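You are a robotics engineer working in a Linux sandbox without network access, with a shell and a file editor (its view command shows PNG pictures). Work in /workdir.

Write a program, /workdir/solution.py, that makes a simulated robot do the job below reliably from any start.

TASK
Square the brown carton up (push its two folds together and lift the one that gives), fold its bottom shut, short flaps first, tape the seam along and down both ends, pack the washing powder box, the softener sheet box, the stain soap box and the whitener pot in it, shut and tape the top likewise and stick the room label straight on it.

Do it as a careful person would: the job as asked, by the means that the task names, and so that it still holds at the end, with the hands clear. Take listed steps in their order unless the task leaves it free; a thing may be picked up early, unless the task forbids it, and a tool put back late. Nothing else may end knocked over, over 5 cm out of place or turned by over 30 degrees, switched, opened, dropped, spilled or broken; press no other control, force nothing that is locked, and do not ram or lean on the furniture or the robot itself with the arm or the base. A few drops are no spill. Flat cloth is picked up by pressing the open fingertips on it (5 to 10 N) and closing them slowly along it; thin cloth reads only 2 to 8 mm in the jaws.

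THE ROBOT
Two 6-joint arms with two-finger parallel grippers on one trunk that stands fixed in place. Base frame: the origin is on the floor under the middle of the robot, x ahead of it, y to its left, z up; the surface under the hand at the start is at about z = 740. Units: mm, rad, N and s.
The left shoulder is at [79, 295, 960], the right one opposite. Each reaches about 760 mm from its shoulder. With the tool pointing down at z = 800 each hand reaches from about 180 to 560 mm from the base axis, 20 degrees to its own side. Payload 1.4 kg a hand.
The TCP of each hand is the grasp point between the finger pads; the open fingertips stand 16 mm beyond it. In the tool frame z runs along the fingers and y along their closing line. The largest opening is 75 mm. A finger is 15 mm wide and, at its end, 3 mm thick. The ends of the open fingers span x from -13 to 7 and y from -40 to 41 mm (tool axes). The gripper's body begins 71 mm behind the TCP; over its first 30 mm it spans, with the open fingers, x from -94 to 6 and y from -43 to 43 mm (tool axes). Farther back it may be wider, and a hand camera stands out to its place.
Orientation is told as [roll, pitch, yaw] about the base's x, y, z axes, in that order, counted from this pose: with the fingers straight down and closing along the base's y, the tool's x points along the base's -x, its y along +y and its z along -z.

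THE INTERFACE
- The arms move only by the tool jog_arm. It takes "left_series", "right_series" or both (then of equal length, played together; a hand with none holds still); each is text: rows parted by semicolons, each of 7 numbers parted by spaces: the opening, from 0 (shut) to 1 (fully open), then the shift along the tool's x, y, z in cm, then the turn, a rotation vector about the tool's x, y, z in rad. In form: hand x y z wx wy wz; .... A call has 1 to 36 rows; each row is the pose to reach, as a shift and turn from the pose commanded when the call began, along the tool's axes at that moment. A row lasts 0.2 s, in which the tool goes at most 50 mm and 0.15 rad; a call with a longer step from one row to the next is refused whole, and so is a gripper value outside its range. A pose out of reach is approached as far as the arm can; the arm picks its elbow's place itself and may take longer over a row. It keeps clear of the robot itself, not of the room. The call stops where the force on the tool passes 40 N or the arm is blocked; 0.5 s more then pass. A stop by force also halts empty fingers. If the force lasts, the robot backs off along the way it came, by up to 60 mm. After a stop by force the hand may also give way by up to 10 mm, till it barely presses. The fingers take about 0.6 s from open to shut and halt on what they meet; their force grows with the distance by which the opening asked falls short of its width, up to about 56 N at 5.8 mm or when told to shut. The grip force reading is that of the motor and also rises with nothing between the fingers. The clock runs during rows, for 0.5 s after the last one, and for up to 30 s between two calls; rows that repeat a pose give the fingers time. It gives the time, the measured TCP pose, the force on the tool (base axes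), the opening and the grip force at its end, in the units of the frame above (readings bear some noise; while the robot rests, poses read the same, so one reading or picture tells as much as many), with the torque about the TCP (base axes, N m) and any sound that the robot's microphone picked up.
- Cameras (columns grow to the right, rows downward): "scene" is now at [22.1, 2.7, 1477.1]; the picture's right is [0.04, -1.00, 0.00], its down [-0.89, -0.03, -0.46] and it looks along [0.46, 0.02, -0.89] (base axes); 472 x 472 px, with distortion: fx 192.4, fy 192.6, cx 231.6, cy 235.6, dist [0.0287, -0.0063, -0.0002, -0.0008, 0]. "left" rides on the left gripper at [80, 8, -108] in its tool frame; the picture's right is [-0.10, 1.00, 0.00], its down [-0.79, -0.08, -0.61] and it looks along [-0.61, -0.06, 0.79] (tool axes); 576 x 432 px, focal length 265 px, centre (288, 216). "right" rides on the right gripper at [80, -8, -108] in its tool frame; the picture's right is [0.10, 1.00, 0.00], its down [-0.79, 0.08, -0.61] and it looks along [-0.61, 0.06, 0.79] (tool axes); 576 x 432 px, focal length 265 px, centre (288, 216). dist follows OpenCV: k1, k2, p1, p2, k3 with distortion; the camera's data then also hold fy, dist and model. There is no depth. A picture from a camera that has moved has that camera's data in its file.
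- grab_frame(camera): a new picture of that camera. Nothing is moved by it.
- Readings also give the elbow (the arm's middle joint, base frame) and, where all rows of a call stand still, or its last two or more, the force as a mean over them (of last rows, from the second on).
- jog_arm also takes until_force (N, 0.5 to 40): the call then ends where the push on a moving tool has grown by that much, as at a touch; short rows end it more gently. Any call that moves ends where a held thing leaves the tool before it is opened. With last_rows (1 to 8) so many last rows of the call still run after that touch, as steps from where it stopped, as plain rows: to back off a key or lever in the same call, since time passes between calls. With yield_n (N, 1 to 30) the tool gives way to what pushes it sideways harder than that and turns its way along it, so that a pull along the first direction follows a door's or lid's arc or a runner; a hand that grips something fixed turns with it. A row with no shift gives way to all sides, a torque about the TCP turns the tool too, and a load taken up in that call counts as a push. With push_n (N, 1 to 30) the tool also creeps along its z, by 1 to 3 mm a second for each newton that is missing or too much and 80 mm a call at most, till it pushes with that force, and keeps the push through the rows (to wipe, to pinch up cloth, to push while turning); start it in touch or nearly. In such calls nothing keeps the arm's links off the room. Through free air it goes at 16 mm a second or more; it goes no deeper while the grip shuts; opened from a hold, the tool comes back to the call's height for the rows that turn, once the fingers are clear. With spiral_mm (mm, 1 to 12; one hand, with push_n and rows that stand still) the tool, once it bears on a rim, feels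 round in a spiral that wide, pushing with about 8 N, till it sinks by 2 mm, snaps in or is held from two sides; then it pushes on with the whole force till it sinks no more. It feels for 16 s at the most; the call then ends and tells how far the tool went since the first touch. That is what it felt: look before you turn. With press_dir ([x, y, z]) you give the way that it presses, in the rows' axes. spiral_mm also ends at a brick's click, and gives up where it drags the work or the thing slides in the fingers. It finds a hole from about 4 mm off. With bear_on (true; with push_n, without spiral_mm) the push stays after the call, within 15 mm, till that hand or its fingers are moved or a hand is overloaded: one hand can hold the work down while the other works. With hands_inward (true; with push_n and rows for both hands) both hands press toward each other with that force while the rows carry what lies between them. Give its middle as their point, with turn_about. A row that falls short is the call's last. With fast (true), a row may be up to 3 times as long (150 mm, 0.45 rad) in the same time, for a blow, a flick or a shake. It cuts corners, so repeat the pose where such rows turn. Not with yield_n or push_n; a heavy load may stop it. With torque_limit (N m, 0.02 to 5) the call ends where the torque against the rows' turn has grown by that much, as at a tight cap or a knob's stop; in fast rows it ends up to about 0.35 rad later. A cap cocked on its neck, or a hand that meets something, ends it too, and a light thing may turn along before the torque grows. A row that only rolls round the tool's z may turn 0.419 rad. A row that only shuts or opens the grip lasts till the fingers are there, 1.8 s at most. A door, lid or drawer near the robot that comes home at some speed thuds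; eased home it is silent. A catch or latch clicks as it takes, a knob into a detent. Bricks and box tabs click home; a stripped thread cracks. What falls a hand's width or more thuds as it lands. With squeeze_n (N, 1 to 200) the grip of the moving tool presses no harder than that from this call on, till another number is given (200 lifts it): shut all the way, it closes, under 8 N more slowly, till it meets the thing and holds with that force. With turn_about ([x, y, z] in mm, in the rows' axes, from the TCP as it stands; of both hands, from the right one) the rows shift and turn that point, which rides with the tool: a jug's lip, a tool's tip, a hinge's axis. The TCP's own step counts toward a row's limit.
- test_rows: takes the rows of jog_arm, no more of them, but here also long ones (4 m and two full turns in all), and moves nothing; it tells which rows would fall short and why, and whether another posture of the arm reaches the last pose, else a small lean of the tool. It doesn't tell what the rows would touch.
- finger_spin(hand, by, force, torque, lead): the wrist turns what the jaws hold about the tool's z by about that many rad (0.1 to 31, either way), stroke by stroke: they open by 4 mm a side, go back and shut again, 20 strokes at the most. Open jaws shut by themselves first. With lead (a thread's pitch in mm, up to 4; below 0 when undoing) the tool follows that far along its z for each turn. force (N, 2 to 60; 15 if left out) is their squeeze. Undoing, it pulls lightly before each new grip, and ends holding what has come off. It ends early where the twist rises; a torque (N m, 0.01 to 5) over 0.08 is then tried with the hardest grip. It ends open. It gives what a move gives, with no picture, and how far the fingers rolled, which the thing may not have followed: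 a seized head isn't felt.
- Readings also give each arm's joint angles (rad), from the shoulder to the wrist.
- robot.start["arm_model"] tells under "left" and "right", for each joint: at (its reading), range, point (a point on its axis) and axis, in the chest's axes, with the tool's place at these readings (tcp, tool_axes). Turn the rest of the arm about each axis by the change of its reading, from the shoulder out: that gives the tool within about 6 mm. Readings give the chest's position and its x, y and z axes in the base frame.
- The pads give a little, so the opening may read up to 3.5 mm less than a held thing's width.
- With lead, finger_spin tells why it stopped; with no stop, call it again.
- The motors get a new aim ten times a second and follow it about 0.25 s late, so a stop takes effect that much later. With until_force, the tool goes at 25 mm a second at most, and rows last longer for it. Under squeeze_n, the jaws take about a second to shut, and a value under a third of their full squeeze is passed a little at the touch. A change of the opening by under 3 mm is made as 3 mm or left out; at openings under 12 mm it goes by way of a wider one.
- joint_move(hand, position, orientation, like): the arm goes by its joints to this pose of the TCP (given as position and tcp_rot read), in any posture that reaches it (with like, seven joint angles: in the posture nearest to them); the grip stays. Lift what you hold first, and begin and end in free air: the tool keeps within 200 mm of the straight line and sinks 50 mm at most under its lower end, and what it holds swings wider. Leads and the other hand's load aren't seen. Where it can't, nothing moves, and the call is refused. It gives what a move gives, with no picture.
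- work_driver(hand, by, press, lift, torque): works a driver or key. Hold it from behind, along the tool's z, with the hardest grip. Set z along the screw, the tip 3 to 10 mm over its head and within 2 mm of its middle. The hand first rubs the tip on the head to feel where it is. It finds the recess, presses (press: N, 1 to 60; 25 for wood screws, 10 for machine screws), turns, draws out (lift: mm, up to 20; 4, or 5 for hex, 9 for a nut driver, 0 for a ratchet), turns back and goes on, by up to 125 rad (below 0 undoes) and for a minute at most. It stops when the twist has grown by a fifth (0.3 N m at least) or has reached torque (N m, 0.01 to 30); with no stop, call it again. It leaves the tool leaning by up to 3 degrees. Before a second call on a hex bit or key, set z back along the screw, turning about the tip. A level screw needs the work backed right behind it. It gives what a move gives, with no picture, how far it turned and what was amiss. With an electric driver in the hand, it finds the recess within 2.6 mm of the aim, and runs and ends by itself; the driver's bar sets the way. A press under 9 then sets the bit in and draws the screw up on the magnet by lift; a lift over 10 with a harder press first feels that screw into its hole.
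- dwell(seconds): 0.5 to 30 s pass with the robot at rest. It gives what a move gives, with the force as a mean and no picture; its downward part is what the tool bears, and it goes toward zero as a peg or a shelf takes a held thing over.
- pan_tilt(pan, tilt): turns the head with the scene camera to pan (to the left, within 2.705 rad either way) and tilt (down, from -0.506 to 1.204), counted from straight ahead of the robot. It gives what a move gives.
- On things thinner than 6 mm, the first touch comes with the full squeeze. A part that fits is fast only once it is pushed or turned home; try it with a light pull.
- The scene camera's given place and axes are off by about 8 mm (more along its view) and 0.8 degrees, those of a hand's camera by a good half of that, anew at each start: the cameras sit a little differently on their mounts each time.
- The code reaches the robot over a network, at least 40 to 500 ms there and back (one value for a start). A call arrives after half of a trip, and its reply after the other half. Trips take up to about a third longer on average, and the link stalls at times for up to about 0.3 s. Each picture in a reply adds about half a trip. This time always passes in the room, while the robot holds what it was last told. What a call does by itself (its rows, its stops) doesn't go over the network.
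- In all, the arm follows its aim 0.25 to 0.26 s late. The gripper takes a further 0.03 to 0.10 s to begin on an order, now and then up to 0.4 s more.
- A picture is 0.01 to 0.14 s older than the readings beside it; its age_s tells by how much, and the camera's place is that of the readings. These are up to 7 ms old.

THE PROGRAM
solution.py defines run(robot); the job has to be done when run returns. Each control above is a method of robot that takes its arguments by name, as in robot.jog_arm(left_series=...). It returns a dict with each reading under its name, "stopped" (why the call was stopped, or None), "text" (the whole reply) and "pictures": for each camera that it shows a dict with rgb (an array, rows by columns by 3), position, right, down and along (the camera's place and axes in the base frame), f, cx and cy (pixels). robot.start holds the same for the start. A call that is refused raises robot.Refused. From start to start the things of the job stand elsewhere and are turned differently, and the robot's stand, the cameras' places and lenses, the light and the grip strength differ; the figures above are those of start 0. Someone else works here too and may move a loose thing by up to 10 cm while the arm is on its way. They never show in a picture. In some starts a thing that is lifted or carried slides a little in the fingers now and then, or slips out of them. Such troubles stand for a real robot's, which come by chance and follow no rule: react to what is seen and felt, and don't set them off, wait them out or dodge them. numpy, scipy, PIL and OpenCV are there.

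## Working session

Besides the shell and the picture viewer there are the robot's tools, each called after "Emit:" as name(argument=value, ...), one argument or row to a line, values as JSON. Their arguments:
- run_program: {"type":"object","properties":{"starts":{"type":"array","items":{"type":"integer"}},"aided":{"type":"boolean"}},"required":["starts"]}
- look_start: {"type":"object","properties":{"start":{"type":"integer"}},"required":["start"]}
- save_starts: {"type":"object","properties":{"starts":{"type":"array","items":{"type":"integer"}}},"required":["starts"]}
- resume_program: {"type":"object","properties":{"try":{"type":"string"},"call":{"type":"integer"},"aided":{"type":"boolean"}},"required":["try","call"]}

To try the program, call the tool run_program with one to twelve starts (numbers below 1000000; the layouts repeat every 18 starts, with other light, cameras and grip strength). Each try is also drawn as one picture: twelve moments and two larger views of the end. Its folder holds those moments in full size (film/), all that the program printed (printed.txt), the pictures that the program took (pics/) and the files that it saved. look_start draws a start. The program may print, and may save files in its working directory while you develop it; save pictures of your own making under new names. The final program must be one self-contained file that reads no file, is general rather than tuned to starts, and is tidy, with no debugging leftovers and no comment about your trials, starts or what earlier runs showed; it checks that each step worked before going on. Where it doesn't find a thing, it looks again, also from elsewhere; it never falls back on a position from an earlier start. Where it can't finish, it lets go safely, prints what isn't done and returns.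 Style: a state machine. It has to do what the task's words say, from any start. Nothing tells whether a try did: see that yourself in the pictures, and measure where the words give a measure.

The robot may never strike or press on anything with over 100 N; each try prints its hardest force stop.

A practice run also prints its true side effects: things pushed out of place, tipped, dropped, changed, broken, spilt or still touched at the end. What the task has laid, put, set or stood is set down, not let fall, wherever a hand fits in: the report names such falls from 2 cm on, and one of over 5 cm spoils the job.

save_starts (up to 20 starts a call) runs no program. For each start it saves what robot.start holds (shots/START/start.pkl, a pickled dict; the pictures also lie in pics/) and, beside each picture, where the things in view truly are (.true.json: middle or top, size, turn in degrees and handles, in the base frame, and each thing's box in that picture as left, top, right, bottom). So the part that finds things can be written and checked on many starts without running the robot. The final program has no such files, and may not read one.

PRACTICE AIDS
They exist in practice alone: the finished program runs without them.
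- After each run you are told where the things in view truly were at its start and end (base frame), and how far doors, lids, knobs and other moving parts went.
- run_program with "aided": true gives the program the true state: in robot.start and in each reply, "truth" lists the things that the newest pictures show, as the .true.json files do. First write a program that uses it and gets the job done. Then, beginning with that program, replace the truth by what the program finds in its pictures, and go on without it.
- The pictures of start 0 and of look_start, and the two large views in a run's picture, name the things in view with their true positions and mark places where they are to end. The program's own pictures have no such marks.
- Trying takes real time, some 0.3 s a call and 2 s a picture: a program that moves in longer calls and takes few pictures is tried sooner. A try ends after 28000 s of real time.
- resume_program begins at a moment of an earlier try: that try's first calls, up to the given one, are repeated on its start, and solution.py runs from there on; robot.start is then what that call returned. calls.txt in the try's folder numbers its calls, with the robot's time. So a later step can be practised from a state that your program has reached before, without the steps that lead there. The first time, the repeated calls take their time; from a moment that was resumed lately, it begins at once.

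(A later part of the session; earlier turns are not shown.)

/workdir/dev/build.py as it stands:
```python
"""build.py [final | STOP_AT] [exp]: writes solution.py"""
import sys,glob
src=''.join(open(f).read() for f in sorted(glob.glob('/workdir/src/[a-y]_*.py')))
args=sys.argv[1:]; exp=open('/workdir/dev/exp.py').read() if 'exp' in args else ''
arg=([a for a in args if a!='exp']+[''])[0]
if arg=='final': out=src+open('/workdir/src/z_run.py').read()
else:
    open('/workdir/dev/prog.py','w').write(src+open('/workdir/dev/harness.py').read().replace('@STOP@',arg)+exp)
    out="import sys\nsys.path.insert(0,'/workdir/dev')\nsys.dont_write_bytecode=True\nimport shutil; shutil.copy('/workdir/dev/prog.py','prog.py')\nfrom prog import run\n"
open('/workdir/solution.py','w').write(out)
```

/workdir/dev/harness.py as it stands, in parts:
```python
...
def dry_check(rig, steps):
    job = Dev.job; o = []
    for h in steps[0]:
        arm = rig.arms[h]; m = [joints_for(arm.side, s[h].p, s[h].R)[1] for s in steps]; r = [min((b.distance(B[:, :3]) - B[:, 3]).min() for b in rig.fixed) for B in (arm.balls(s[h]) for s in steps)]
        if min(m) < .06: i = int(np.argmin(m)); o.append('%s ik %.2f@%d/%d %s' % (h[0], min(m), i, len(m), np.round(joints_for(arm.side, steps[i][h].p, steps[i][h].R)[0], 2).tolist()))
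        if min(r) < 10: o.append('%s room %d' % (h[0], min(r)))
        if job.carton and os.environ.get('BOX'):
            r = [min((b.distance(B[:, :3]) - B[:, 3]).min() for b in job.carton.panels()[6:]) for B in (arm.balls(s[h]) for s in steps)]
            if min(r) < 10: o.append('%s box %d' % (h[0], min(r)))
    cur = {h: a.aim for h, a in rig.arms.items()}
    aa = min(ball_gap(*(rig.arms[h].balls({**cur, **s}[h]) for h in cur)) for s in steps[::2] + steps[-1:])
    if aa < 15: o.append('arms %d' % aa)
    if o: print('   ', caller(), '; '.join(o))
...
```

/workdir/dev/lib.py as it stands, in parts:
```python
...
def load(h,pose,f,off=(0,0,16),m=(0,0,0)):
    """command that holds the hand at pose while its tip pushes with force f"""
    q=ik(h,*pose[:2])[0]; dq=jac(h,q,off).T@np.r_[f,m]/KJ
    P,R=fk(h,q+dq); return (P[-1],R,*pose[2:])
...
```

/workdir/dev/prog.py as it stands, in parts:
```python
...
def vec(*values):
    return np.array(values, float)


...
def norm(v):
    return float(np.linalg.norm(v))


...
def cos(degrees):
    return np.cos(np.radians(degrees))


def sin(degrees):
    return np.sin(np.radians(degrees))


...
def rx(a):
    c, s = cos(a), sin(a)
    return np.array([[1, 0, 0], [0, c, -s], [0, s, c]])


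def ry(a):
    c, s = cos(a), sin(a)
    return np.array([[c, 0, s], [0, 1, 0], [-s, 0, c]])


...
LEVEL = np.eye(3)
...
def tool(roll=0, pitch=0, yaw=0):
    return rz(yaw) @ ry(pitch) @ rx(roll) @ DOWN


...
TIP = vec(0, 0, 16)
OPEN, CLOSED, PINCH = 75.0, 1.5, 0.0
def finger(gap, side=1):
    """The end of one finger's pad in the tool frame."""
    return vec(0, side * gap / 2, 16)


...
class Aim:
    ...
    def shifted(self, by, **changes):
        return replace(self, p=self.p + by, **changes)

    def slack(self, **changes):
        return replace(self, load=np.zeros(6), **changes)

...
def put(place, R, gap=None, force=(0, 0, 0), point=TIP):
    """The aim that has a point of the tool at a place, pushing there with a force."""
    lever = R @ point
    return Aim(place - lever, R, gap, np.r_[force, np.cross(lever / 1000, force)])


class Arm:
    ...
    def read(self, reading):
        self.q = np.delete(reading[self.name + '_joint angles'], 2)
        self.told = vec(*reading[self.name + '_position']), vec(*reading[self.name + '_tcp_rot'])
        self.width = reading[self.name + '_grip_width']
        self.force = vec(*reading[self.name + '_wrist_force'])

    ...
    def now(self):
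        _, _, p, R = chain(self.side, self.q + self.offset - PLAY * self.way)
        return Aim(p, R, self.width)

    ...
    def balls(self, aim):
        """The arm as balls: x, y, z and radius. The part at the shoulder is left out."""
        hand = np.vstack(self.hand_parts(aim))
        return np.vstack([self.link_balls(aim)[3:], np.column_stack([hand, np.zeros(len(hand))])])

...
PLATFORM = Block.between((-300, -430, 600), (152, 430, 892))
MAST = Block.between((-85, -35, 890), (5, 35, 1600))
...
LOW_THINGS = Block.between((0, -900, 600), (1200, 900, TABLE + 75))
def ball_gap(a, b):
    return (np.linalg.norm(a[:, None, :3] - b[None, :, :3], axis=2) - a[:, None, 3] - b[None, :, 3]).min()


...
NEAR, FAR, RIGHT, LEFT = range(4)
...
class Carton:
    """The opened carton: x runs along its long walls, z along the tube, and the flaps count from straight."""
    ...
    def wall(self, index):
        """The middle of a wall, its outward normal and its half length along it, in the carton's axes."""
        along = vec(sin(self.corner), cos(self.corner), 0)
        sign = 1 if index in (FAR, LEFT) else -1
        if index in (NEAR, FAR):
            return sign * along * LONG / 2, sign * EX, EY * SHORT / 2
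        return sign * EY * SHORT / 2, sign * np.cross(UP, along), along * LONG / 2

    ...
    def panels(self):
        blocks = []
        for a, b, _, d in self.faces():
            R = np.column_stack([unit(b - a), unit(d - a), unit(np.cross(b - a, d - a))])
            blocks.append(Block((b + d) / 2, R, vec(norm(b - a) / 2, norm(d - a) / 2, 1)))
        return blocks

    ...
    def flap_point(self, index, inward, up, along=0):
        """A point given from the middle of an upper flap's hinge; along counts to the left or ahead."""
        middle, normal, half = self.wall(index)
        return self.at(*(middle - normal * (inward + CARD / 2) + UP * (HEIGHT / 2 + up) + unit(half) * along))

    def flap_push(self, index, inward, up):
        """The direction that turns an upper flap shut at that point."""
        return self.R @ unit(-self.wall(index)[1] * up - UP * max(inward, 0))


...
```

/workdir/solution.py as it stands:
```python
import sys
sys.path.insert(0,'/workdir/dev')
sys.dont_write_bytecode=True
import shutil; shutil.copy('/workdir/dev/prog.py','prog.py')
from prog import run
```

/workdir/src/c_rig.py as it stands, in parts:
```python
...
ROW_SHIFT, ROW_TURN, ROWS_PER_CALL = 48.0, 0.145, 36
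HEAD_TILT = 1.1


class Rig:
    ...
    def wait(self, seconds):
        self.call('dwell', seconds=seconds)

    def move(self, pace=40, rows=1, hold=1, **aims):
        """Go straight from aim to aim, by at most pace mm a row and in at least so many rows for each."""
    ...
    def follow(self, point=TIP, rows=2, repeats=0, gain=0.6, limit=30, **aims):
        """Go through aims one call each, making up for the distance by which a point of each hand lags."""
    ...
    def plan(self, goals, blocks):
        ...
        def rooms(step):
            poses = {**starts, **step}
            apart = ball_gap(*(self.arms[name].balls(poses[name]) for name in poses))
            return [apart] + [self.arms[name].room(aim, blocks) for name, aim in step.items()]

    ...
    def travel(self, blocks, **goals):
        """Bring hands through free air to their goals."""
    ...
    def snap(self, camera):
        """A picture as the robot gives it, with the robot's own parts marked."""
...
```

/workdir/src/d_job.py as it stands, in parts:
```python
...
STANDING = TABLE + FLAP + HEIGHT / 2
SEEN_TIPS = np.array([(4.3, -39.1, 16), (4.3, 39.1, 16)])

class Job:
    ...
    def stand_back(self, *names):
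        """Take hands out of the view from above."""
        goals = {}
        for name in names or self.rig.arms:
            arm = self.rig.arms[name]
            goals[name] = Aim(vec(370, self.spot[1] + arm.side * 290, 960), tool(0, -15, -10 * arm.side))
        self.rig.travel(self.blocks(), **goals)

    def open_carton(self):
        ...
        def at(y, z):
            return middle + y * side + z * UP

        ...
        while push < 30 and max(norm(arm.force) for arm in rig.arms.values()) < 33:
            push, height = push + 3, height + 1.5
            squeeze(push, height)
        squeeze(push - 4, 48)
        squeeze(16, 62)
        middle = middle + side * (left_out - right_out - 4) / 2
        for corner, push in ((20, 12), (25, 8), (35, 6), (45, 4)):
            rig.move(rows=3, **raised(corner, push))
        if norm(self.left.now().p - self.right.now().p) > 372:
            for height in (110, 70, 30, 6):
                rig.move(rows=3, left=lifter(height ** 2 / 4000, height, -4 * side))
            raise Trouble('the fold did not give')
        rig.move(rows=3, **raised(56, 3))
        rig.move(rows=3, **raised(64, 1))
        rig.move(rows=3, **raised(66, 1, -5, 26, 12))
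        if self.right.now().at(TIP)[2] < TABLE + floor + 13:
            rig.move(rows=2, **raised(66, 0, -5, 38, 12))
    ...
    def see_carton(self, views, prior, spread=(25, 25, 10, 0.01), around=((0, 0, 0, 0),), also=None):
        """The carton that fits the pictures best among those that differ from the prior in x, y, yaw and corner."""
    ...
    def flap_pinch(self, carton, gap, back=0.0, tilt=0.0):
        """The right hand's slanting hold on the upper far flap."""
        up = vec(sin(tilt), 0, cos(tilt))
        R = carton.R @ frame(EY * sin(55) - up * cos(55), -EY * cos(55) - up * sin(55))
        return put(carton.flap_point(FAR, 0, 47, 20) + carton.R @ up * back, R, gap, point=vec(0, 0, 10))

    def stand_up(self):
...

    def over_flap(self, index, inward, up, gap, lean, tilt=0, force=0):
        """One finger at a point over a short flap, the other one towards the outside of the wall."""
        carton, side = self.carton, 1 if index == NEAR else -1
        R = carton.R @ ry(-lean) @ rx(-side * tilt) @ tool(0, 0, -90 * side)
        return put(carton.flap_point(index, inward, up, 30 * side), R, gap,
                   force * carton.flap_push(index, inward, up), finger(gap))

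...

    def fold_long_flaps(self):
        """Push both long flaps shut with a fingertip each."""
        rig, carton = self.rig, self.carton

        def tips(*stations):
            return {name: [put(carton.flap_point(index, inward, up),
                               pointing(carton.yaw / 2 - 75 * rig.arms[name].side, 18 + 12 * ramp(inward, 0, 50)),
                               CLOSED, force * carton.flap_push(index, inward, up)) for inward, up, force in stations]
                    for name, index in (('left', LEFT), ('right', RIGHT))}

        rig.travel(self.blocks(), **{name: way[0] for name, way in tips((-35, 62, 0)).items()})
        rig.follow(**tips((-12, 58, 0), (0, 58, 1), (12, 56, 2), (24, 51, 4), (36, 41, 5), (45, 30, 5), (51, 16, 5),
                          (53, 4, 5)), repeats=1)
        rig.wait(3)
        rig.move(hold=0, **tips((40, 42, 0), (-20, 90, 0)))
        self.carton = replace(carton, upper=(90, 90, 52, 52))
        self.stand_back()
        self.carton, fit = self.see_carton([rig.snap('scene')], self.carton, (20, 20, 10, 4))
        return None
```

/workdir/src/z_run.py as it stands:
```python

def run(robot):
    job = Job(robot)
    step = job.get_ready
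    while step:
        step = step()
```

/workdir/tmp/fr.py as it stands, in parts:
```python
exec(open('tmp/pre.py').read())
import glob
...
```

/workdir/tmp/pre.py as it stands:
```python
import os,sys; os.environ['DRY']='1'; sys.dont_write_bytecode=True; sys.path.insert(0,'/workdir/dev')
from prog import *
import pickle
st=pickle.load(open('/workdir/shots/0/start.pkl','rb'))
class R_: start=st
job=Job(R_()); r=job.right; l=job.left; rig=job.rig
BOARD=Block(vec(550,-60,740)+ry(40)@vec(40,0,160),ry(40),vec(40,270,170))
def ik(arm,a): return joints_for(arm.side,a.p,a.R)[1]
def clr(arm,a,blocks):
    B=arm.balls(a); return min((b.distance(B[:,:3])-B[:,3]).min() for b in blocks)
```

```bash
cd /workdir && python dev/build.py && cat > tmp/s1.py <<'E'
exec(open('tmp/pre.py').read())
def over(c,index,inward,up,gap,lean,tilt,along):
    side=1 if index==NEAR else -1
    R=c.R@ry(-lean)@rx(-side*tilt)@tool(0,0,-90*side)
    return put(c.flap_point(index,inward,up,along*side),R,gap,(0,0,0),finger(gap))
for cx,cy in ((382,-38),(400,-35),(420,-60),(400,0)):
  c=Carton(vec(cx,cy,863),LEVEL)
  for ll,rl,al,tl in ((15,15,30,0),(25,15,30,0),(25,8,30,0),(25,8,45,0),(30,12,45,0),(30,12,45,8),(25,10,45,8)):
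    L=over(c,NEAR,20,-36,28,ll,tl,al); o=[]
    for st in ((53,0,75),(46,-35,75),(20,-36,28)):
        Rr=over(c,FAR,*st,rl,tl,al); o.append('%d/%.2f/%d'%(ball_gap(l.balls(L),r.balls(Rr)),ik(r,Rr),clr(r,Rr,c.panels()[6:])))
    print(cx,cy,ll,rl,al,tl,'L ik %.2f plat %d box %d'%(ik(l,L),clr(l,L,[PLATFORM,MAST]),clr(l,L,c.panels()[6:])),o)
E
python tmp/s1.py
```

```text
382 -38 15 15 30 0 L ik 0.62 plat 81 box 11 ['39/0.38/13', '36/0.50/11', '36/0.52/11']
382 -38 25 15 30 0 L ik 0.75 plat 65 box 11 ['64/0.38/13', '61/0.50/11', '61/0.52/11']
382 -38 25 8 30 0 L ik 0.75 plat 65 box 11 ['63/0.17/15', '63/0.30/11', '63/0.30/11']
382 -38 25 8 45 0 L ik 0.78 plat 65 box 23 ['85/0.22/23', '85/0.34/23', '85/0.35/23']
382 -38 30 12 45 0 L ik 0.85 plat 57 box 23 ['98/0.34/23', '95/0.45/23', '95/0.47/23']
382 -38 30 12 45 8 L ik 1.02 plat 57 box 11 ['123/0.47/12', '122/0.58/8', '140/0.60/8']
382 -38 25 10 45 8 L ik 0.96 plat 64 box 10 ['118/0.41/12', '120/0.53/8', '129/0.54/8']
400 -35 15 15 30 0 L ik 0.62 plat 97 box 11 ['33/0.32/13', '32/0.44/11', '32/0.46/11']
400 -35 25 15 30 0 L ik 0.77 plat 80 box 11 ['58/0.32/13', '57/0.44/11', '57/0.46/11']
400 -35 25 8 30 0 L ik 0.77 plat 80 box 11 ['53/0.05/15', '55/0.20/11', '55/0.21/11']
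400 -35 25 8 45 0 L ik 0.80 plat 80 box 23 ['79/0.13/23', '80/0.26/23', '80/0.26/23']
400 -35 30 12 45 0 L ik 0.87 plat 73 box 23 ['92/0.27/23', '90/0.39/23', '90/0.40/23']
400 -35 30 12 45 8 L ik 1.03 plat 72 box 11 ['123/0.41/12', '122/0.53/8', '135/0.54/8']
400 -35 25 10 45 8 L ik 0.97 plat 80 box 10 ['118/0.35/12', '120/0.47/8', '124/0.48/8']
420 -60 15 15 30 0 L ik 0.55 plat 114 box 11 ['22/0.32/13', '20/0.45/11', '20/0.46/11']
420 -60 25 15 30 0 L ik 0.71 plat 98 box 11 ['46/0.32/13', '44/0.45/11', '44/0.46/11']
420 -60 25 8 30 0 L ik 0.71 plat 98 box 11 ['35/0.02/15', '39/0.18/11', '38/0.17/11']
420 -60 25 8 45 0 L ik 0.75 plat 98 box 23 ['63/0.10/23', '64/0.24/23', '64/0.24/23']
420 -60 30 12 45 0 L ik 0.83 plat 90 box 23 ['77/0.26/23', '76/0.38/23', '76/0.40/23']
420 -60 30 12 45 8 L ik 1.03 plat 90 box 11 ['123/0.39/12', '122/0.51/8', '123/0.52/8']
420 -60 25 10 45 8 L ik 0.94 plat 98 box 10 ['115/0.33/12', '112/0.45/8', '112/0.45/8']
400 0 15 15 30 0 L ik 0.68 plat 97 box 11 ['40/0.16/13', '41/0.30/11', '41/0.30/11']
400 0 25 15 30 0 L ik 0.83 plat 80 box 11 ['64/0.16/13', '65/0.30/11', '65/0.30/11']
400 0 25 8 30 0 L ik 0.83 plat 80 box 11 ['59/-0.22/15', '51/-0.09/11', '49/-0.10/11']
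400 0 25 8 45 0 L ik 0.86 plat 80 box 23 ['79/-0.10/23', '84/0.05/23', '80/0.04/23']
400 0 30 12 45 0 L ik 0.94 plat 73 box 23 ['98/0.13/23', '99/0.28/23', '99/0.27/23']
400 0 30 12 45 8 L ik 0.89 plat 72 box 11 ['123/0.34/12', '122/0.46/8', '133/0.47/8']
400 0 25 10 45 8 L ik 0.95 plat 80 box 10 ['118/0.27/12', '120/0.39/8', '125/0.40/8']
```

```bash
cd /workdir && python - <<'E'
s=open('src/d_job.py').read()
s=s.replace('''        return put(carton.flap_point(FAR, 0, 47, 20) + carton.R @ up * back, R, gap, point=vec(0, 0, 10))
''','''        place = carton.flap_point(FAR, -47 * sin(0.7 * tilt), 47 * cos(0.7 * tilt), 20)
        return put(place + carton.R @ up * back, R, gap, point=vec(0, 0, 10))
''')
a=s.index("    def over_flap("); b=s.index("    def fold_long_flaps(")
new='''    def over_flap(self, index, inward, up, gap, lean, tilt=6, force=0):
        """One finger at a point over a short flap, the other one towards the outside of the wall."""
        carton, side = self.carton, 1 if index == NEAR else -1
        R = carton.R @ ry(-lean) @ rx(-side * tilt) @ tool(0, 0, -90 * side)
        return put(carton.flap_point(index, inward, up, (42 - 0.5 * max(0, tilt - 6)) * side), R, gap,
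                   force * carton.flap_push(index, inward, up), finger(gap))

    def crease(self, index):
        """The end of the fold of a short flap: the jaws squeeze it towards its wall, so that it stays level."""
        return [self.over_flap(index, inward, up, gap, CREASE_LEAN[index], 6, force) for inward, up, gap, force in
                ((53, 0, OPEN, 4), (51, -18, OPEN, 5), (46, -35, OPEN, 5), (36, -36, 55, 3), (27, -36, 40, 1),
                 (20, -36, 28, 0))]

    @staticmethod
    def resisting(arm, way):
        """Aims that keep a hand where it is against the other hand's level push along a way."""
        place = arm.now().at(TIP)
        return [put(place, arm.aim.R, arm.aim.gap, -aim.load[:3] * (1, 1, 0)) for aim in way]

    def fold_short_flaps(self):
        """Fold the near flap while the right hand holds the far one, then the far one while the left hand holds."""
        rig, carton = self.rig, self.carton
        hold = self.right.aim.slack()
        rig.travel([LOW_THINGS] + carton.panels(), left=self.over_flap(NEAR, -35, 62, OPEN, 35))
        way = [self.over_flap(NEAR, inward, up, OPEN, lean, 6, force) for inward, up, lean, force in
               ((-8, 58, 35, 0), (8, 57, 33, 2), (20, 54, 31, 3), (32, 47, 29, 4), (43, 34, 27, 4), (50, 17, 25, 4))]
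        way += self.crease(NEAR)
        rig.follow(left=way, right=self.resisting(self.right, way), repeats=1)
        rig.wait(1)
        rig.move(rows=3, right=replace(hold, gap=30))
        rig.move(right=[self.flap_pinch(carton, 30).shifted(-75 * hold.R[:, 2]),
                        self.over_flap(FAR, -30, 92, 14, 15, 48), self.over_flap(FAR, -28, 58, 14, 15, 35)])
        way = [self.over_flap(FAR, *station) for station in
               ((-12, 58, 14, 15, 35, 0), (5, 57, 14, 15, 33, 2), (20, 54, 14, 15, 30, 3), (32, 47, 14, 15, 25, 4),
                (43, 34, 14, 15, 18, 4), (50, 17, 45, 15, 11, 4))]
        way += self.crease(FAR)
        rig.follow(right=way, left=self.resisting(self.left, way), repeats=1)
        rig.wait(3)
        ends = dict(left=NEAR, right=FAR)
        rig.move(rows=4, **{name: self.over_flap(index, 46, -35, OPEN, CREASE_LEAN[index])
                            for name, index in ends.items()})
        rig.move(pace=25, hold=0, **{name: [self.over_flap(index, 53, 25, OPEN, CREASE_LEAN[index]),
                                            self.over_flap(index, 70, 95, OPEN, CREASE_LEAN[index] + 3, 42)]
                                     for name, index in ends.items()})
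        self.carton = replace(carton, upper=(88, 88, 0, 0))
        self.stand_back()
        self.carton, fit = self.see_carton([rig.snap('scene')], self.carton, (20, 20, 10, 8))
        return self.fold_long_flaps

'''
s=s[:a]+new+s[b:]
s=s.replace("SEEN_TIPS = np","CREASE_LEAN = {NEAR: 24, FAR: 14}\nSEEN_TIPS = np")
open('src/d_job.py','w').write(s)
s=open('src/c_rig.py').read()
s=s.replace("for name in poses))\n            return [apart]","for name in poses)) - ARM_MARGIN\n            return [apart]")
s=s.replace("HEAD_TILT = 1.1","HEAD_TILT = 1.1\nARM_MARGIN = 35")
open('src/c_rig.py','w').write(s)
s=open('dev/harness.py').read()
s=s.replace("if aa < 15:","if aa < 55:")
open('dev/harness.py','w').write(s)
E
python dev/build.py && BOX=1 python dev/dry2.py 0
```

```text
    stand_up:1087 arms 51
    stand_up:1092 l box 0
    square_up:1116 arms 36
    square_up:1117 arms 35
    square_up:1119 l box 0; r box 0
    square_up:1123 l box 0; r box 0
    square_up:1125 l box 8
    fold_long:1195 l box 2; r box 2
    fold_long:1195 l box 0; r box 0
    fold_long:1195 l box 0; r box 0
    fold_long:1195 l box 0; r box 0
    fold_long:1195 l box 0; r box 0
    fold_long:1195 l box 0; r box 0; arms 42
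    fold_long:1195 l box 0; r box 0; arms 30
    fold_long:1195 l box 0; r box 0; arms 26
    fold_long:1198 l box 0; r box 0; arms 53
get_ready@0 calibrate@6 place_flat@40 open_carton@49 stand_up@77 square_up@84 fold_short_flaps@93 fold_long_flaps@126 end@139 clock 294 real 3  
```

```bash
cd /workdir && python - <<'E'
s=open('src/d_job.py').read()
s=s.replace("if norm(self.left.now().p - self.right.now().p) > 372:","if norm(self.left.now().at(finger(self.left.width)) - self.right.now().at(TIP)) > 360:")
open('src/d_job.py','w').write(s)
E
python dev/build.py && python dev/dry2.py 4 | tail -1
```

```text
get_ready@0 calibrate@5 place_flat@39 open_carton@48 stand_up@76 square_up@83 fold_short_flaps@92 fold_long_flaps@125 end@138 clock 290 real 3  
```

Emit:
run_program(
  starts=[0,4,8],
  aided=true,
)

```text
start 0: the program ran to its end; ended at 199 s after 92 calls; force stops 0; side effects: none; picture: runs/081_start0/film.png
truly, at the start (base frame, mm): brown carton middle [308.0, -19.0, 742.0], turned -90.0 degrees; washing powder box middle [401.0, 391.0, 760.0], turned 145.0 degrees; brown carton inside top [266.0, -19.0, 818.0], turned -90.0 degrees; softener sheet box middle [352.0, 321.0, 757.0], turned 145.0 degrees; stain soap box middle [335.0, 222.0, 757.0], turned 145.0 degrees; whitener pot middle [264.0, 271.0, 764.0], turned 145.0 degrees; room label middle [550.0, -365.0, 815.0], turned -108.0 degrees; brown carton left bottom flap middle [226.0, 17.0, 748.0], turned to 0.0 degrees (shut 90.0, open 0.0); brown carton left wall middle [308.0, 16.0, 748.0], turned to 2.0 degrees (shut 90.0, open 0.0); brown carton front bottom flap middle [222.0, -18.0, 742.0], turned to 0.0 degrees (shut 90.0, open 0.0); brown carton left top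 flap middle [391.0, 16.0, 748.0], turned to 0.0 degrees (shut 90.0, open 0.0); brown carton front top flap middle [395.0, -19.0, 742.0], turned to 0.0 degrees (shut 90.0, open 0.0); brown carton back bottom flap middle [221.0, -168.0, 751.0], turned to 0.0 degrees (shut 90.0, open 0.0); brown carton back wall middle [307.0, -169.0, 751.0], turned to 178.0 degrees (shut 90.0, open 0.0); goods tray middle [350.0, 319.0, 746.0], turned 145.0 degrees; brown carton back top flap middle [394.0, -169.0, 751.0], turned to 0.0 degrees (shut 90.0, open 0.0)
truly, at the end (base frame, mm): brown carton middle [407.0, 46.0, 742.0], turned -90.0 degrees; washing powder box middle [401.0, 391.0, 760.0], turned 145.0 degrees; brown carton inside top [365.0, 46.0, 818.0], turned -90.0 degrees; softener sheet box middle [352.0, 321.0, 757.0], turned 145.0 degrees; stain soap box middle [335.0, 222.0, 757.0], turned 145.0 degrees; whitener pot middle [264.0, 271.0, 764.0], turned 145.0 degrees; room label middle [550.0, -365.0, 815.0], turned -108.0 degrees; brown carton left wall middle [408.0, 81.0, 748.0], turned to 2.0 degrees (shut 90.0, open 0.0); brown carton left bottom flap middle [325.0, 82.0, 748.0], turned to 0.2 degrees (shut 90.0, open 0.0); brown carton front bottom flap middle [321.0, 47.0, 742.0], turned to 0.0 degrees (shut 90.0, open 0.0); brown carton left top flap middle [490.0, 80.0, 748.0], turned to 0.2 degrees (shut 90.0, open 0.0); brown carton front top flap middle [494.0, 45.0, 742.0], turned to 0.0 degrees (shut 90.0, open 0.0); brown carton back bottom flap middle [320.0, -103.0, 751.0], turned to 0.1 degrees (shut 90.0, open 0.0); brown carton back wall middle [406.0, -104.0, 751.0], turned to 178.0 degrees (shut 90.0, open 0.0); brown carton back top flap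 middle [493.0, -105.0, 751.0], turned to 0.1 degrees (shut 90.0, open 0.0); carton leaflet middle [679.0, 12.0, 873.0], turned -93.0 degrees
truly, parts that move: brown carton left bottom flap turns from 90 (shut) to 0 (open) degrees: 0 at the start, 0 to 0.2 on the way, 0.2 at the end; brown carton left wall turns from 90 (shut) to 0 (open) degrees: 2 at the start, 2 to 2 on the way, 2 at the end; brown carton front bottom flap turns from 90 (shut) to 0 (open) degrees: 0 at the start, 0 to 0 on the way, 0 at the end; brown carton left top flap turns from 90 (shut) to 0 (open) degrees: 0 at the start, 0 to 0.2 on the way, 0.2 at the end; brown carton front top flap turns from 90 (shut) to 0 (open) degrees: 0 at the start, 0 to 0 on the way, 0 at the end; brown carton back bottom flap turns from 90 (shut) to 0 (open) degrees: 0 at the start, 0 to 0.1 on the way, 0.1 at the end; brown carton back wall turns from 90 (shut) to 0 (open) degrees: 178 at the start, 178 to 178 on the way, 178 at the end; brown carton back top flap turns from 90 (shut) to 0 (open) degrees: 0 at the start, 0 to 0.1 on the way, 0.1 at the end
TROUBLE 92 stand_up the right hand missed the flap mid(406,-29,746) y-90 t0 
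get_ready@0 calibrate@6 place_flat@41 open_carton@58 stand_up@87 end@92 clock 199 real 248 mid(406,-29,746) y-90 t0

start 4: the program ran to its end; ended at 133 s after 65 calls; force stops 0; side effects: none; picture: runs/081_start4/film.png
truly, at the start (base frame, mm): brown carton middle [338.0, -48.0, 742.0], turned -110.0 degrees; washing powder box middle [328.0, 229.0, 760.0], turned 9.0 degrees; brown carton inside top [299.0, -34.0, 818.0], turned -110.0 degrees; softener sheet box middle [315.0, 313.0, 757.0], turned 9.0 degrees; stain soap box middle [259.0, 397.0, 757.0], turned 9.0 degrees; whitener pot middle [344.0, 410.0, 764.0], turned 9.0 degrees; room label middle [580.0, -457.0, 815.0], turned -79.0 degrees; brown carton left wall middle [350.0, -15.0, 748.0], turned to 2.0 degrees (shut 90.0, open 0.0); brown carton back wall middle [287.0, -189.0, 751.0], turned to 178.0 degrees (shut 90.0, open 0.0); brown carton front bottom flap middle [257.0, -19.0, 742.0], turned to 0.0 degrees (shut 90.0, open 0.0); brown carton left bottom flap middle [273.0, 13.0, 748.0], turned to 0.0 degrees (shut 90.0, open 0.0); brown carton front top flap middle [419.0, -78.0, 742.0], turned to 0.0 degrees (shut 90.0, open 0.0); brown carton left top flap middle [428.0, -43.0, 748.0], turned to 0.0 degrees (shut 90.0, open 0.0); brown carton back bottom flap middle [206.0, -160.0, 751.0], turned to 0.0 degrees (shut 90.0, open 0.0); brown carton back top flap middle [368.0, -219.0, 751.0], turned to 0.0 degrees (shut 90.0, open 0.0); goods tray middle [315.0, 316.0, 746.0], turned 9.0 degrees
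truly, at the end (base frame, mm): washing powder box middle [324.0, 237.0, 760.0], turned 8.0 degrees; brown carton inside top [370.0, 93.0, 818.0], turned -85.0 degrees; softener sheet box middle [313.0, 322.0, 757.0], turned 8.0 degrees; stain soap box middle [258.0, 406.0, 757.0], turned 7.0 degrees; whitener pot middle [344.0, 416.0, 764.0], turned 8.0 degrees; room label middle [580.0, -457.0, 815.0], turned -79.0 degrees; brown carton right wall middle [428.0, -88.0, 744.0], turned to 2.0 degrees (shut 90.0, open 0.0); brown carton right bottom flap middle [345.0, -94.0, 745.0], turned to 0.4 degrees (shut 90.0, open 0.0); brown carton left wall middle [409.0, 132.0, 748.0], turned to 2.0 degrees (shut 90.0, open 0.0); brown carton back wall middle [425.0, -52.0, 751.0], turned to 178.0 degrees (shut 90.0, open 0.0); brown carton front bottom flap middle [326.0, 90.0, 742.0], turned to 0.1 degrees (shut 90.0, open 0.0); brown carton back bottom flap middle [339.0, -60.0, 751.0], turned to -0.4 degrees (shut 90.0, open 0.0); brown carton front top flap middle [498.0, 104.0, 742.0], turned to 0.1 degrees (shut 90.0, open 0.0); brown carton left bottom flap middle [327.0, 125.0, 748.0], turned to 0.1 degrees (shut 90.0, open 0.0); brown carton left top flap middle [491.0, 139.0, 748.0], turned to 0.1 degrees (shut 90.0, open 0.0); brown carton back top flap middle [511.0, -45.0, 751.0], turned to 0.3 degrees (shut 90.0, open 0.0)
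truly, parts that move: brown carton left wall turns from 90 (shut) to 0 (open) degrees: 2 at the start, 2 to 2 on the way, 2 at the end; brown carton back wall turns from 90 (shut) to 0 (open) degrees: 178 at the start, 178 to 178 on the way, 178 at the end; brown carton front bottom flap turns from 90 (shut) to 0 (open) degrees: 0 at the start, 0 to 0.1 on the way, 0.1 at the end; brown carton left bottom flap turns from 90 (shut) to 0 (open) degrees: 0 at the start, 0 to 0.1 on the way, 0.1 at the end; brown carton front top flap turns from 90 (shut) to 0 (open) degrees: 0 at the start, 0 to 0.1 on the way, 0.1 at the end; brown carton left top flap turns from 90 (shut) to 0 (open) degrees: 0 at the start, 0 to 0.1 on the way, 0.1 at the end; brown carton back bottom flap turns from 90 (shut) to 0 (open) degrees: 0 at the start, -0.4 to 0 on the way, -0.4 at the end; brown carton back top flap turns from 90 (shut) to 0 (open) degrees: 0 at the start, 0 to 0.5 on the way, 0.3 at the end
TROUBLE 65 open_carton a finger slipped over its fold mid(418,22,746) 
get_ready@0 calibrate@5 place_flat@40 open_carton@49 end@65 clock 133 real 163 mid(418,22,746)

start 8: the program ran to its end; ended at 278 s after 145 calls; force stops 0; side effects: none; picture: runs/081_start8/film.png
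truly, at the start (base frame, mm): brown carton middle [295.0, 4.0, 742.0], turned -113.0 degrees; washing powder box middle [421.0, 340.0, 760.0], turned 116.0 degrees; brown carton inside top [256.0, 20.0, 818.0], turned -113.0 degrees; softener sheet box middle [344.0, 303.0, 757.0], turned 116.0 degrees; stain soap box middle [281.0, 224.0, 757.0], turned 116.0 degrees; whitener pot middle [244.0, 301.0, 764.0], turned 116.0 degrees; room label middle [549.0, -405.0, 815.0], turned -91.0 degrees; goods tray middle [341.0, 301.0, 746.0], turned 116.0 degrees; brown carton back wall middle [236.0, -134.0, 751.0], turned to 178.0 degrees (shut 90.0, open 0.0); brown carton left wall middle [309.0, 36.0, 748.0], turned to 2.0 degrees (shut 90.0, open 0.0); brown carton front bottom flap middle [216.0, 37.0, 742.0], turned to 0.0 degrees (shut 90.0, open 0.0); brown carton left bottom flap middle [233.0, 68.0, 748.0], turned to 0.0 degrees (shut 90.0, open 0.0); brown carton back bottom flap middle [157.0, -100.0, 751.0], turned to 0.0 degrees (shut 90.0, open 0.0); brown carton front top flap middle [375.0, -30.0, 742.0], turned to 0.0 degrees (shut 90.0, open 0.0); brown carton left top flap middle [385.0, 4.0, 748.0], turned to 0.0 degrees (shut 90.0, open 0.0); brown carton back top flap middle [316.0, -168.0, 751.0], turned to 0.0 degrees (shut 90.0, open 0.0)
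truly, at the end (base frame, mm): brown carton middle [227.0, -64.0, 864.0], turned -118.0 degrees; washing powder box middle [421.0, 340.0, 760.0], turned 116.0 degrees; brown carton inside top [295.0, -99.0, 906.0], turned -118.0 degrees; softener sheet box middle [344.0, 303.0, 757.0], turned 116.0 degrees; stain soap box middle [281.0, 224.0, 757.0], turned 116.0 degrees; whitener pot middle [244.0, 301.0, 764.0], turned 116.0 degrees; room label middle [549.0, -405.0, 815.0], turned -91.0 degrees; brown carton back bottom flap middle [318.0, -188.0, 950.0], turned to -1.4 degrees (shut 90.0, open 0.0); brown carton right bottom flap middle [220.0, -224.0, 946.0], turned to 0.0 degrees (shut 90.0, open 0.0); brown carton back wall middle [317.0, -187.0, 864.0], turned to 116.9 degrees (shut 90.0, open 0.0); brown carton right wall middle [220.0, -224.0, 864.0], turned to 63.1 degrees (shut 90.0, open 0.0); red tape gun middle [326.0, -408.0, 769.0], turned 1.0 degrees; goods tray middle [341.0, 301.0, 746.0], turned 116.0 degrees; brown carton back top flap middle [318.0, -188.0, 778.0], turned to -1.3 degrees (shut 90.0, open 0.0); brown carton right top flap middle [220.0, -224.0, 782.0], turned to 0.6 degrees (shut 90.0, open 0.0); brown carton left bottom flap middle [326.0, -25.0, 946.0], turned to -3.4 degrees (shut 90.0, open 0.0)
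truly, parts that move: brown carton back wall turns from 90 (shut) to 0 (open) degrees: 178 at the start, 68.1 to 178 on the way, 116.9 at the end; brown carton left wall turns from 90 (shut) to 0 (open) degrees: 2 at the start, 2 to 111.9 on the way, 63.1 at the end; brown carton front bottom flap turns from 90 (shut) to 0 (open) degrees: 0 at the start, -2.4 to 3.3 on the way, 1.4 at the end; brown carton left bottom flap turns from 90 (shut) to 0 (open) degrees: 0 at the start, -19.4 to 1.1 on the way, -3.4 at the end; brown carton back bottom flap turns from 90 (shut) to 0 (open) degrees: 0 at the start, -7.5 to 1.5 on the way, -1.4 at the end; brown carton front top flap turns from 90 (shut) to 0 (open) degrees: 0 at the start, -6.2 to 1.5 on the way, 1 at the end; brown carton left top flap turns from 90 (shut) to 0 (open) degrees: 0 at the start, 0 to 0 on the way, -0 at the end; brown carton back top flap turns from 90 (shut) to 0 (open) degrees: 0 at the start, -8.6 to 1.5 on the way, -1.3 at the end
get_ready@0 calibrate@6 place_flat@39 open_carton@48 stand_up@77 square_up@84 fold_short_flaps@93 fold_long_flaps@131 end@145 clock 278 real 457 mid(272,-125,864) y-118 t90 lBf=-3 lw=63
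```

```bash
cd /workdir && cat > dev/lg.py <<'E'
"""lg.py RUN STEP [n lines] [skip]: compact log"""
import sys,re,glob
f=glob.glob('/workdir/runs/*%s/log.txt'%sys.argv[1])[-1]; L=open(f).read().split('\n')
i=[k for k,l in enumerate(L) if l.startswith('==') and sys.argv[2] in l]; i=i[0] if i else 0
n=int(sys.argv[3]) if len(sys.argv)>3 else 40; i+=int(sys.argv[4]) if len(sys.argv)>4 else 0
for l in L[i:i+n]:
    if "['taken']" in l: continue
    print(re.sub(r' r\d+ ',' ',re.sub(r'^(\d+) \w+:\d+',r'\1',l)).replace('mid','')[:230])
E
python dev/lg.py 081_start0 open_carton 24; python dev/lg.py 081_start4 open_carton 20;  python dev/lg.py 081_start8 open_carton 72 24
```

```text
== 58 open_carton clock 141
59 l[411,108,841] e[-1,1,-1] w9 F7 r[412,-292,843] e[-8,0,3] w2 F9 (409,-83,746) y-89 t0 
60 l[405,118,761] e[-7,1,-6] w9 F2 r[419,-280,765] e[-2,3,0] w2 F2 (409,-83,746) y-89 t0 
61 l[405,121,739] e[-7,5,-3] w9 F9 r[417,-282,735] e[-3,-1,-5] w2 F5 (409,-83,746) y-89 t0 
62 r[415,-282,740] e[-6,0,-6] w2 F5 (409,-83,746) y-89 t0 
63 r[422,-280,747] e[-2,1,-2] w2 F6 (409,-83,746) y-89 t0 
64 r[420,-257,745] e[1,-9,2] w1 F11 (408,-72,746) y-89 t0 
65 l[405,120,740] e[-6,-1,-2] w9 F9 r[420,-257,744] e[0,-8,6] w1 F15 (408,-72,746) y-89 t0 
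66 l[406,119,747] e[-6,2,-7] w9 F9 r[419,-255,740] e[-1,-1,3] w1 F8 (408,-72,747) y-90 t2 
67 l[406,118,758] e[-5,2,-9] w9 F12 r[420,-256,740] e[0,-3,2] w1 F13 (408,-72,752) y-90 t3 
68 l[406,116,764] e[-5,2,-9] w8 F17 r[420,-255,740] e[0,-3,3] w0 F19 (409,-72,755) y-90 t4 
69 l[408,114,768] e[-4,2,-5] w8 F23 r[419,-253,740] e[0,-3,3] w0 F26 (410,-72,756) y-90 t5 
70 l[408,114,770] e[-4,2,-3] w7 F26 r[419,-252,740] e[0,-3,3] w0 F29 (410,-73,757) y-90 t5 
71 l[409,112,773] e[-3,2,-2] w7 F28 r[420,-251,740] e[0,-2,3] w0 F32 (411,-73,759) y-90 t6 
72 l[410,111,779] e[-1,2,2] w7 F32 r[419,-250,740] e[0,-3,3] w0 F35 (411,-73,762) y-90 t6 
73 l[416,108,799] e[4,-1,9] w8 F24 r[419,-249,740] e[-1,-1,2] w0 F27 (415,-74,772) y-91 t10 
74 l[417,109,807] e[6,0,2] w8 F15 r[419,-253,739] e[-1,-1,2] w0 F16 (415,-74,776) y-92 t11 
75 l[396,66,819] e[-16,-34,1] w9 F4 r[412,-216,742] e[-8,39,2] w2 F5 (406,-31,746) y-91 t0 
76 l[405,65,839] e[-7,-28,2] w9 F8 r[414,-220,736] e[-6,35,-4] w2 F7 (406,-29,746) y-90 t0 
77 l[408,53,870] e[-4,-18,-1] w15 F3 r[415,-224,736] e[-5,30,-4] w2 F8 (406,-29,746) y-90 t0 
78 l[408,31,900] e[-4,-10,-3] w27 F4 r[415,-233,736] e[-5,21,-4] w2 F8 (406,-29,746) y-90 t0 
79 l[407,-5,922] e[-5,-7,-7] w40 F4 r[416,-235,736] e[-4,19,-4] w2 F7 (406,-29,746) y-90 t0 
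80 l[411,-25,941] e[-1,-1,-1] w40 F10 r[416,-242,736] e[-4,12,-4] w2 F8 (406,-29,746) y-90 t0 
81 l[407,-36,942] e[-5,0,-3] w40 F10 r[418,-245,767] e[-2,4,1] w2 F5 (406,-29,746) y-90 t0 
== 49 open_carton clock 112
50 l[407,113,841] e[-1,1,-1] w10 F8 r[399,-287,840] e[-1,1,0] w2 F8 (406,-82,746) 
51 l[404,123,765] e[-4,2,-2] w10 F3 r[395,-278,764] e[-4,1,-1] w2 F2 (406,-82,746) 
52 l[402,127,740] e[-6,6,-2] w10 F9 r[394,-278,736] e[-6,-2,-4] w2 F6 (406,-82,746) 
53 r[396,-277,742] e[-4,0,-5] w2 F4 (406,-82,746) 
54 r[398,-276,744] e[-4,1,-5] w2 F4 (406,-82,746) 
55 r[399,-254,744] e[-1,-12,1] w1 F12 (406,-72,746) 
56 l[404,129,741] e[-4,2,-1] w10 F8 r[399,-253,744] e[-2,-11,5] w1 F14 (406,-72,746) 
57 l[405,128,749] e[-2,1,-5] w10 F8 r[398,-252,740] e[-2,-2,1] w1 F8 (406,-72,747) 
58 l[407,126,761] e[-1,1,-6] w9 F11 r[398,-252,739] e[-2,-2,1] w1 F13 (407,-72,752) 
59 l[410,124,769] e[2,1,-3] w9 F16 r[398,-251,739] e[-2,-3,1] w0 F22 (409,-72,756) 
60 l[411,121,771] e[3,0,-1] w8 F23 r[400,-248,740] e[0,-2,2] w0 F26 (409,-72,757) 
61 l[412,120,772] e[4,0,-2] w8 F24 r[399,-248,739] e[-1,-2,1] w0 F28 (409,-72,757) 
62 l[414,119,776] e[6,0,0] w8 F28 r[399,-247,740] e[-1,-2,1] w0 F33 (410,-72,759) 
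63 l[416,117,780] e[8,-1,3] w8 F31 r[399,-246,740] e[-1,-2,1] w0 F35 (411,-73,761) 
64 l[417,115,797] e[9,-2,7] w8 F22 r[399,-245,739] e[-1,0,1] w0 F26 (412,-73,770) 
65 l[402,57,836] e[-6,-61,32] w10 F4 r[400,-177,750] e[0,71,12] w2 F2 (418,22,746) 
TROUBLE a finger slipped over its fold

72 l[415,36,951] e[4,0,1] w40 F9 r[405,-168,766] e[-1,-10,0] w1 F5 (402,-86,852) y-93 t83 lw=83
73 l[417,86,954] e[4,0,-1] w40 F8 r[409,-87,767] e[0,-3,1] w1 F7 (406,-18,854) y87 t92 lw=91
74 l[407,54,951] e[-4,0,-4] w40 F8 r[411,-86,769] e[2,1,5] w1 F3 (406,-31,852) y91 t102 lw=101
75 l[408,26,952] e[-2,0,0] w40 F8 r[411,-89,767] e[2,2,5] w1 F3 (406,-44,851) y91 t109 lw=106
76 l[411,26,942] e[-6,3,-11] w40 F7 (407,-46,846) y91 t110 lw=110
77 r[407,-193,887] e[3,-2,-5] w1 F3 (407,-46,846) y91 t110 lw=110
== 77 stand_up clock 152
   fit see_carto:1071 [ 7.  10.7  2.8 -1.3] 54 / 89 (407,-46,846) y91 t110 lw=110
   seen [418.8 -11.7 851.2] yaw 0.3 corner 95.7 [0, 0, 0, 0]
80 r[258,0,994] e[-1,-1,-4] w60 F4 (407,-46,846) y91 t110 lw=110
81 r[328,-1,965] e[0,-3,-5] w60 F6 (407,-45,846) y90 t111 lw=110
82 r[330,1,971] e[1,0,1] w3 F4 (408,-43,846) y92 t112 lBf=-19 lw=111
83 l[420,226,992] e[3,3,-1] w40 F8 (407,-44,848) y96 t110 lBf=-17 lw=109
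84 r[481,43,990] e[3,-2,0] w2 F14 (357,-70,881) y-166 t88 lBf=-10 lw=73
== 84 square_up clock 175
   fit see_carto:1071 [ -9.6 -24.2  -5.3  12.7] 38 / 70 (357,-70,882) y-166 t88 lBf=-10 lw=73
   seen [370.4 -59.2 898. ] yaw -5.3 corner 72.7 [0, 0, 0, 0]
86 l[355,-38,1064] e[-1,1,3] w2 F8 (358,-70,882) y-166 t88 lBf=-10 lw=73
87 l[353,-35,980] e[-4,4,-11] w2 F9 (358,-70,882) y-166 t88 lBf=-10 lw=73
88 l[342,89,989] e[-1,0,-2] w2 F7 r[438,-109,980] e[5,-1,-9] w2 F9 (312,-229,878) y-161 t88 lBf=-11 lw=70
89 dwell  (312,-229,878) y-161 t88 lBf=-11 lw=70
90 l[322,-11,990] e[0,2,-1] w2 F8 r[493,-6,992] e[1,0,2] w2 F15 (374,-126,883) y-161 t88 lBf=-11 lw=70
91 l[320,170,1063] e[4,4,2] w2 F5 (374,-126,883) y-161 t88 lBf=-11 lw=70
92 r[504,-10,962] e[-5,0,7] w2 F12 (382,-133,864) y-161 t90 lw=69
   fit see_carto:1071 [ -8.3   1.6  -0.1 -23. ] 4 / 73 (382,-132,864) y-161 t90 lw=69
   seen [391.7 -33.4 863. ] yaw -0.1 corner 67.0 [0, 0, 0, 0]
== 93 fold_short_flaps clock 195
94 l[224,-34,951] e[-3,0,-1] w75 F4 (383,-132,864) y-161 t90 lw=69
95 l[255,-32,950] e[1,2,2] w75 F3 r[504,-10,962] e[0,0,1] w2 F10 (382,-132,864) y-161 t90 lw=68
96 l[275,-33,950] e[7,2,3] w75 F8 r[498,-6,961] e[-5,3,1] w2 F12 (377,-130,864) y-159 t90 lw=67
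97 l[284,-33,945] e[8,2,2] w75 F8 r[493,-6,963] e[-13,5,2] w2 F9 (371,-131,864) y-159 t90 lBf=-2 lw=67
98 l[294,-35,936] e[9,2,-2] w75 F8 r[491,-7,963] e[-22,7,4] w2 F12 (370,-132,864) y-159 t90 lBf=-3 lw=68
99 l[297,-33,923] e[4,3,-5] w75 F8 r[501,-11,965] e[-19,4,7] w2 F13 (380,-136,864) y-159 t90 lBf=-3 lw=68
100 l[302,-37,914] e[0,0,-2] w75 F9 r[507,-11,965] e[-15,3,9] w2 F10 (388,-142,864) y-156 t90 lBf=-2 lw=65
101 l[310,-46,909] e[1,-11,10] w75 F12 r[511,-14,962] e[-8,-1,9] w2 F14 (394,-145,864) y-156 t90 ftf=-2 lw=64
102 l[316,-57,902] e[8,-29,30] w75 F15 r[515,-16,962] e[1,-5,9] w3 F11 (395,-149,864) y-155 t90 ftf=-6 lw=61
103 l[277,-7,826] e[-21,8,-14] w75 F1 r[515,-9,962] e[7,-3,9] w3 F13 (398,-149,864) y-151 t90 lw=57
104 l[301,-31,859] e[-13,0,-6] w55 F8 r[512,-8,961] e[11,-1,9] w3 F14 (397,-148,864) y-150 t90 lw=56
105 l[308,-31,867] e[-5,2,-3] w40 F3 r[505,-8,961] e[9,0,9] w3 F15 (392,-148,864) y-150 t90 lw=56
106 l[306,-34,870] e[-1,1,-3] w28 F4 r[500,-8,961] e[5,1,9] w3 F11 (387,-149,864) y-149 t90 lw=55
107 l[302,-34,869] e[-1,1,-3] w28 F8 r[500,-7,962] e[3,3,10] w3 F5 (387,-149,864) y-149 t90 lw=56
108 dwell  (386,-149,864) y-149 t90 lw=56
109 r[507,-10,958] e[-2,0,4] w30 F13 (383,-149,864) y-148 t90 lBf=-4 lw=57
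110 r[524,-18,974] e[-2,1,3] w14 F14 (383,-149,864) y-148 t90 lBf=-4 lw=57
111 r[512,-19,962] e[2,0,-9] w14 F13 l[300,-32,865] e[-1,2,-4] w28 F8 (376,-149,864) y-146 t90 lw=58
112 r[481,-18,962] e[-10,1,-14] w14 F11 l[307,-37,870] e[6,-1,-2] w28 F4 (361,-158,864) y-139 t90 lBf=-2 lw=58
113 r[465,-21,958] e[-19,0,-19] w14 F6 l[308,-33,868] e[10,0,-2] w28 F9 (352,-165,864) y-135 t90 lBf=-2 lw=58
114 r[457,-24,965] e[-23,-1,-10] w14 F11 l[307,-34,869] e[14,0,-2] w28 F9 (349,-166,864) y-134 t90 lBf=-3 lw=58
115 r[460,-25,955] e[-15,1,-4] w13 F11 l[299,-33,868] e[9,1,-2] w28 F8 (348,-166,864) y-134 t90 lw=58
116 r[466,-33,930] e[-14,-2,-11] w46 F11 l[296,-34,867] e[5,1,-4] w28 F4 (329,-178,864) y-128 t90 lBf=-2 lw=58
  # 117 ['right hand out of reach, approached as far as the arm can: row 1 (row 1: the arm would meet the other arm; short by 6.0 mm and 0.017 rad)']
117 r[468,-34,925] e[-22,-3,-5] w75 F13 l[294,-33,868] e[0,2,-4] w28 F4 (325,-184,864) y-123 t90 lBf=-3 lw=58
  # 118 ['right hand out of reach, approached as far as the arm can: row 2 (row 2: the arm would meet the other arm; short by 9.0 mm and 0.017 rad)']
118 r[479,-33,910] e[-17,-3,1] w75 F2 l[292,-35,868] e[-6,1,-5] w28 F6 (325,-184,864) y-123 t90 lBf=-3 lw=58
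119 r[489,-32,895] e[-11,-1,8] w75 F3 l[291,-34,869] e[-13,1,-4] w28 F9 (325,-184,864) y-123 t90 lBf=-3 lw=58
120 r[484,-32,884] e[-12,-1,6] w55 F9 l[299,-33,871] e[-11,2,-2] w28 F9 (329,-184,864) y-124 t90 lBf=-3 lw=58
121 r[478,-31,879] e[-19,1,5] w40 F10 l[307,-35,872] e[-4,0,1] w28 F8 (334,-187,864) y-126 t90 lBf=-3 lw=58
122 r[479,-31,883] e[-22,2,10] w28 F8 l[308,-33,870] e[1,2,0] w28 F4 (335,-187,864) y-126 t90 lBf=-3 lw=58
123 r[480,-32,883] e[-24,1,12] w28 F11 l[303,-35,868] e[1,0,-1] w28 F6 (335,-187,864) y-126 t90 lBf=-3 lw=58
124 dwell  (335,-187,864) y-126 t90 lBf=-3 lw=58
125 l[302,-36,863] e[-2,-2,3] w75 F6 r[468,-31,889] e[-13,2,4] w75 F11 (340,-198,865) y-119 t92 fBf=3 lw=57
126 l[330,-46,984] e[2,7,-5] w75 F7 r[440,-29,1024] e[-17,-14,7] w75 F8 (334,-199,864) y-122 t90 lBf=-3 lw=58
127 joint_move  
128 joint_move  
   fit see_carto:1071 [ 21.9 -11.1   4.9   0.9] 7 / 72 (318,-185,864) y-127 t90 lw=59
   seen [413.6 -44.5 863. ] yaw 4.8 corner 67.9 [88, 88, 0, 0]
== 131 fold_long_flaps clock 252
132 l[391,62,968] e[-2,2,-5] w2 F7 r[435,-152,972] e[0,-3,-1] w2 F4 (318,-181,864) y-126 t90 lBf=-3 lw=59
```

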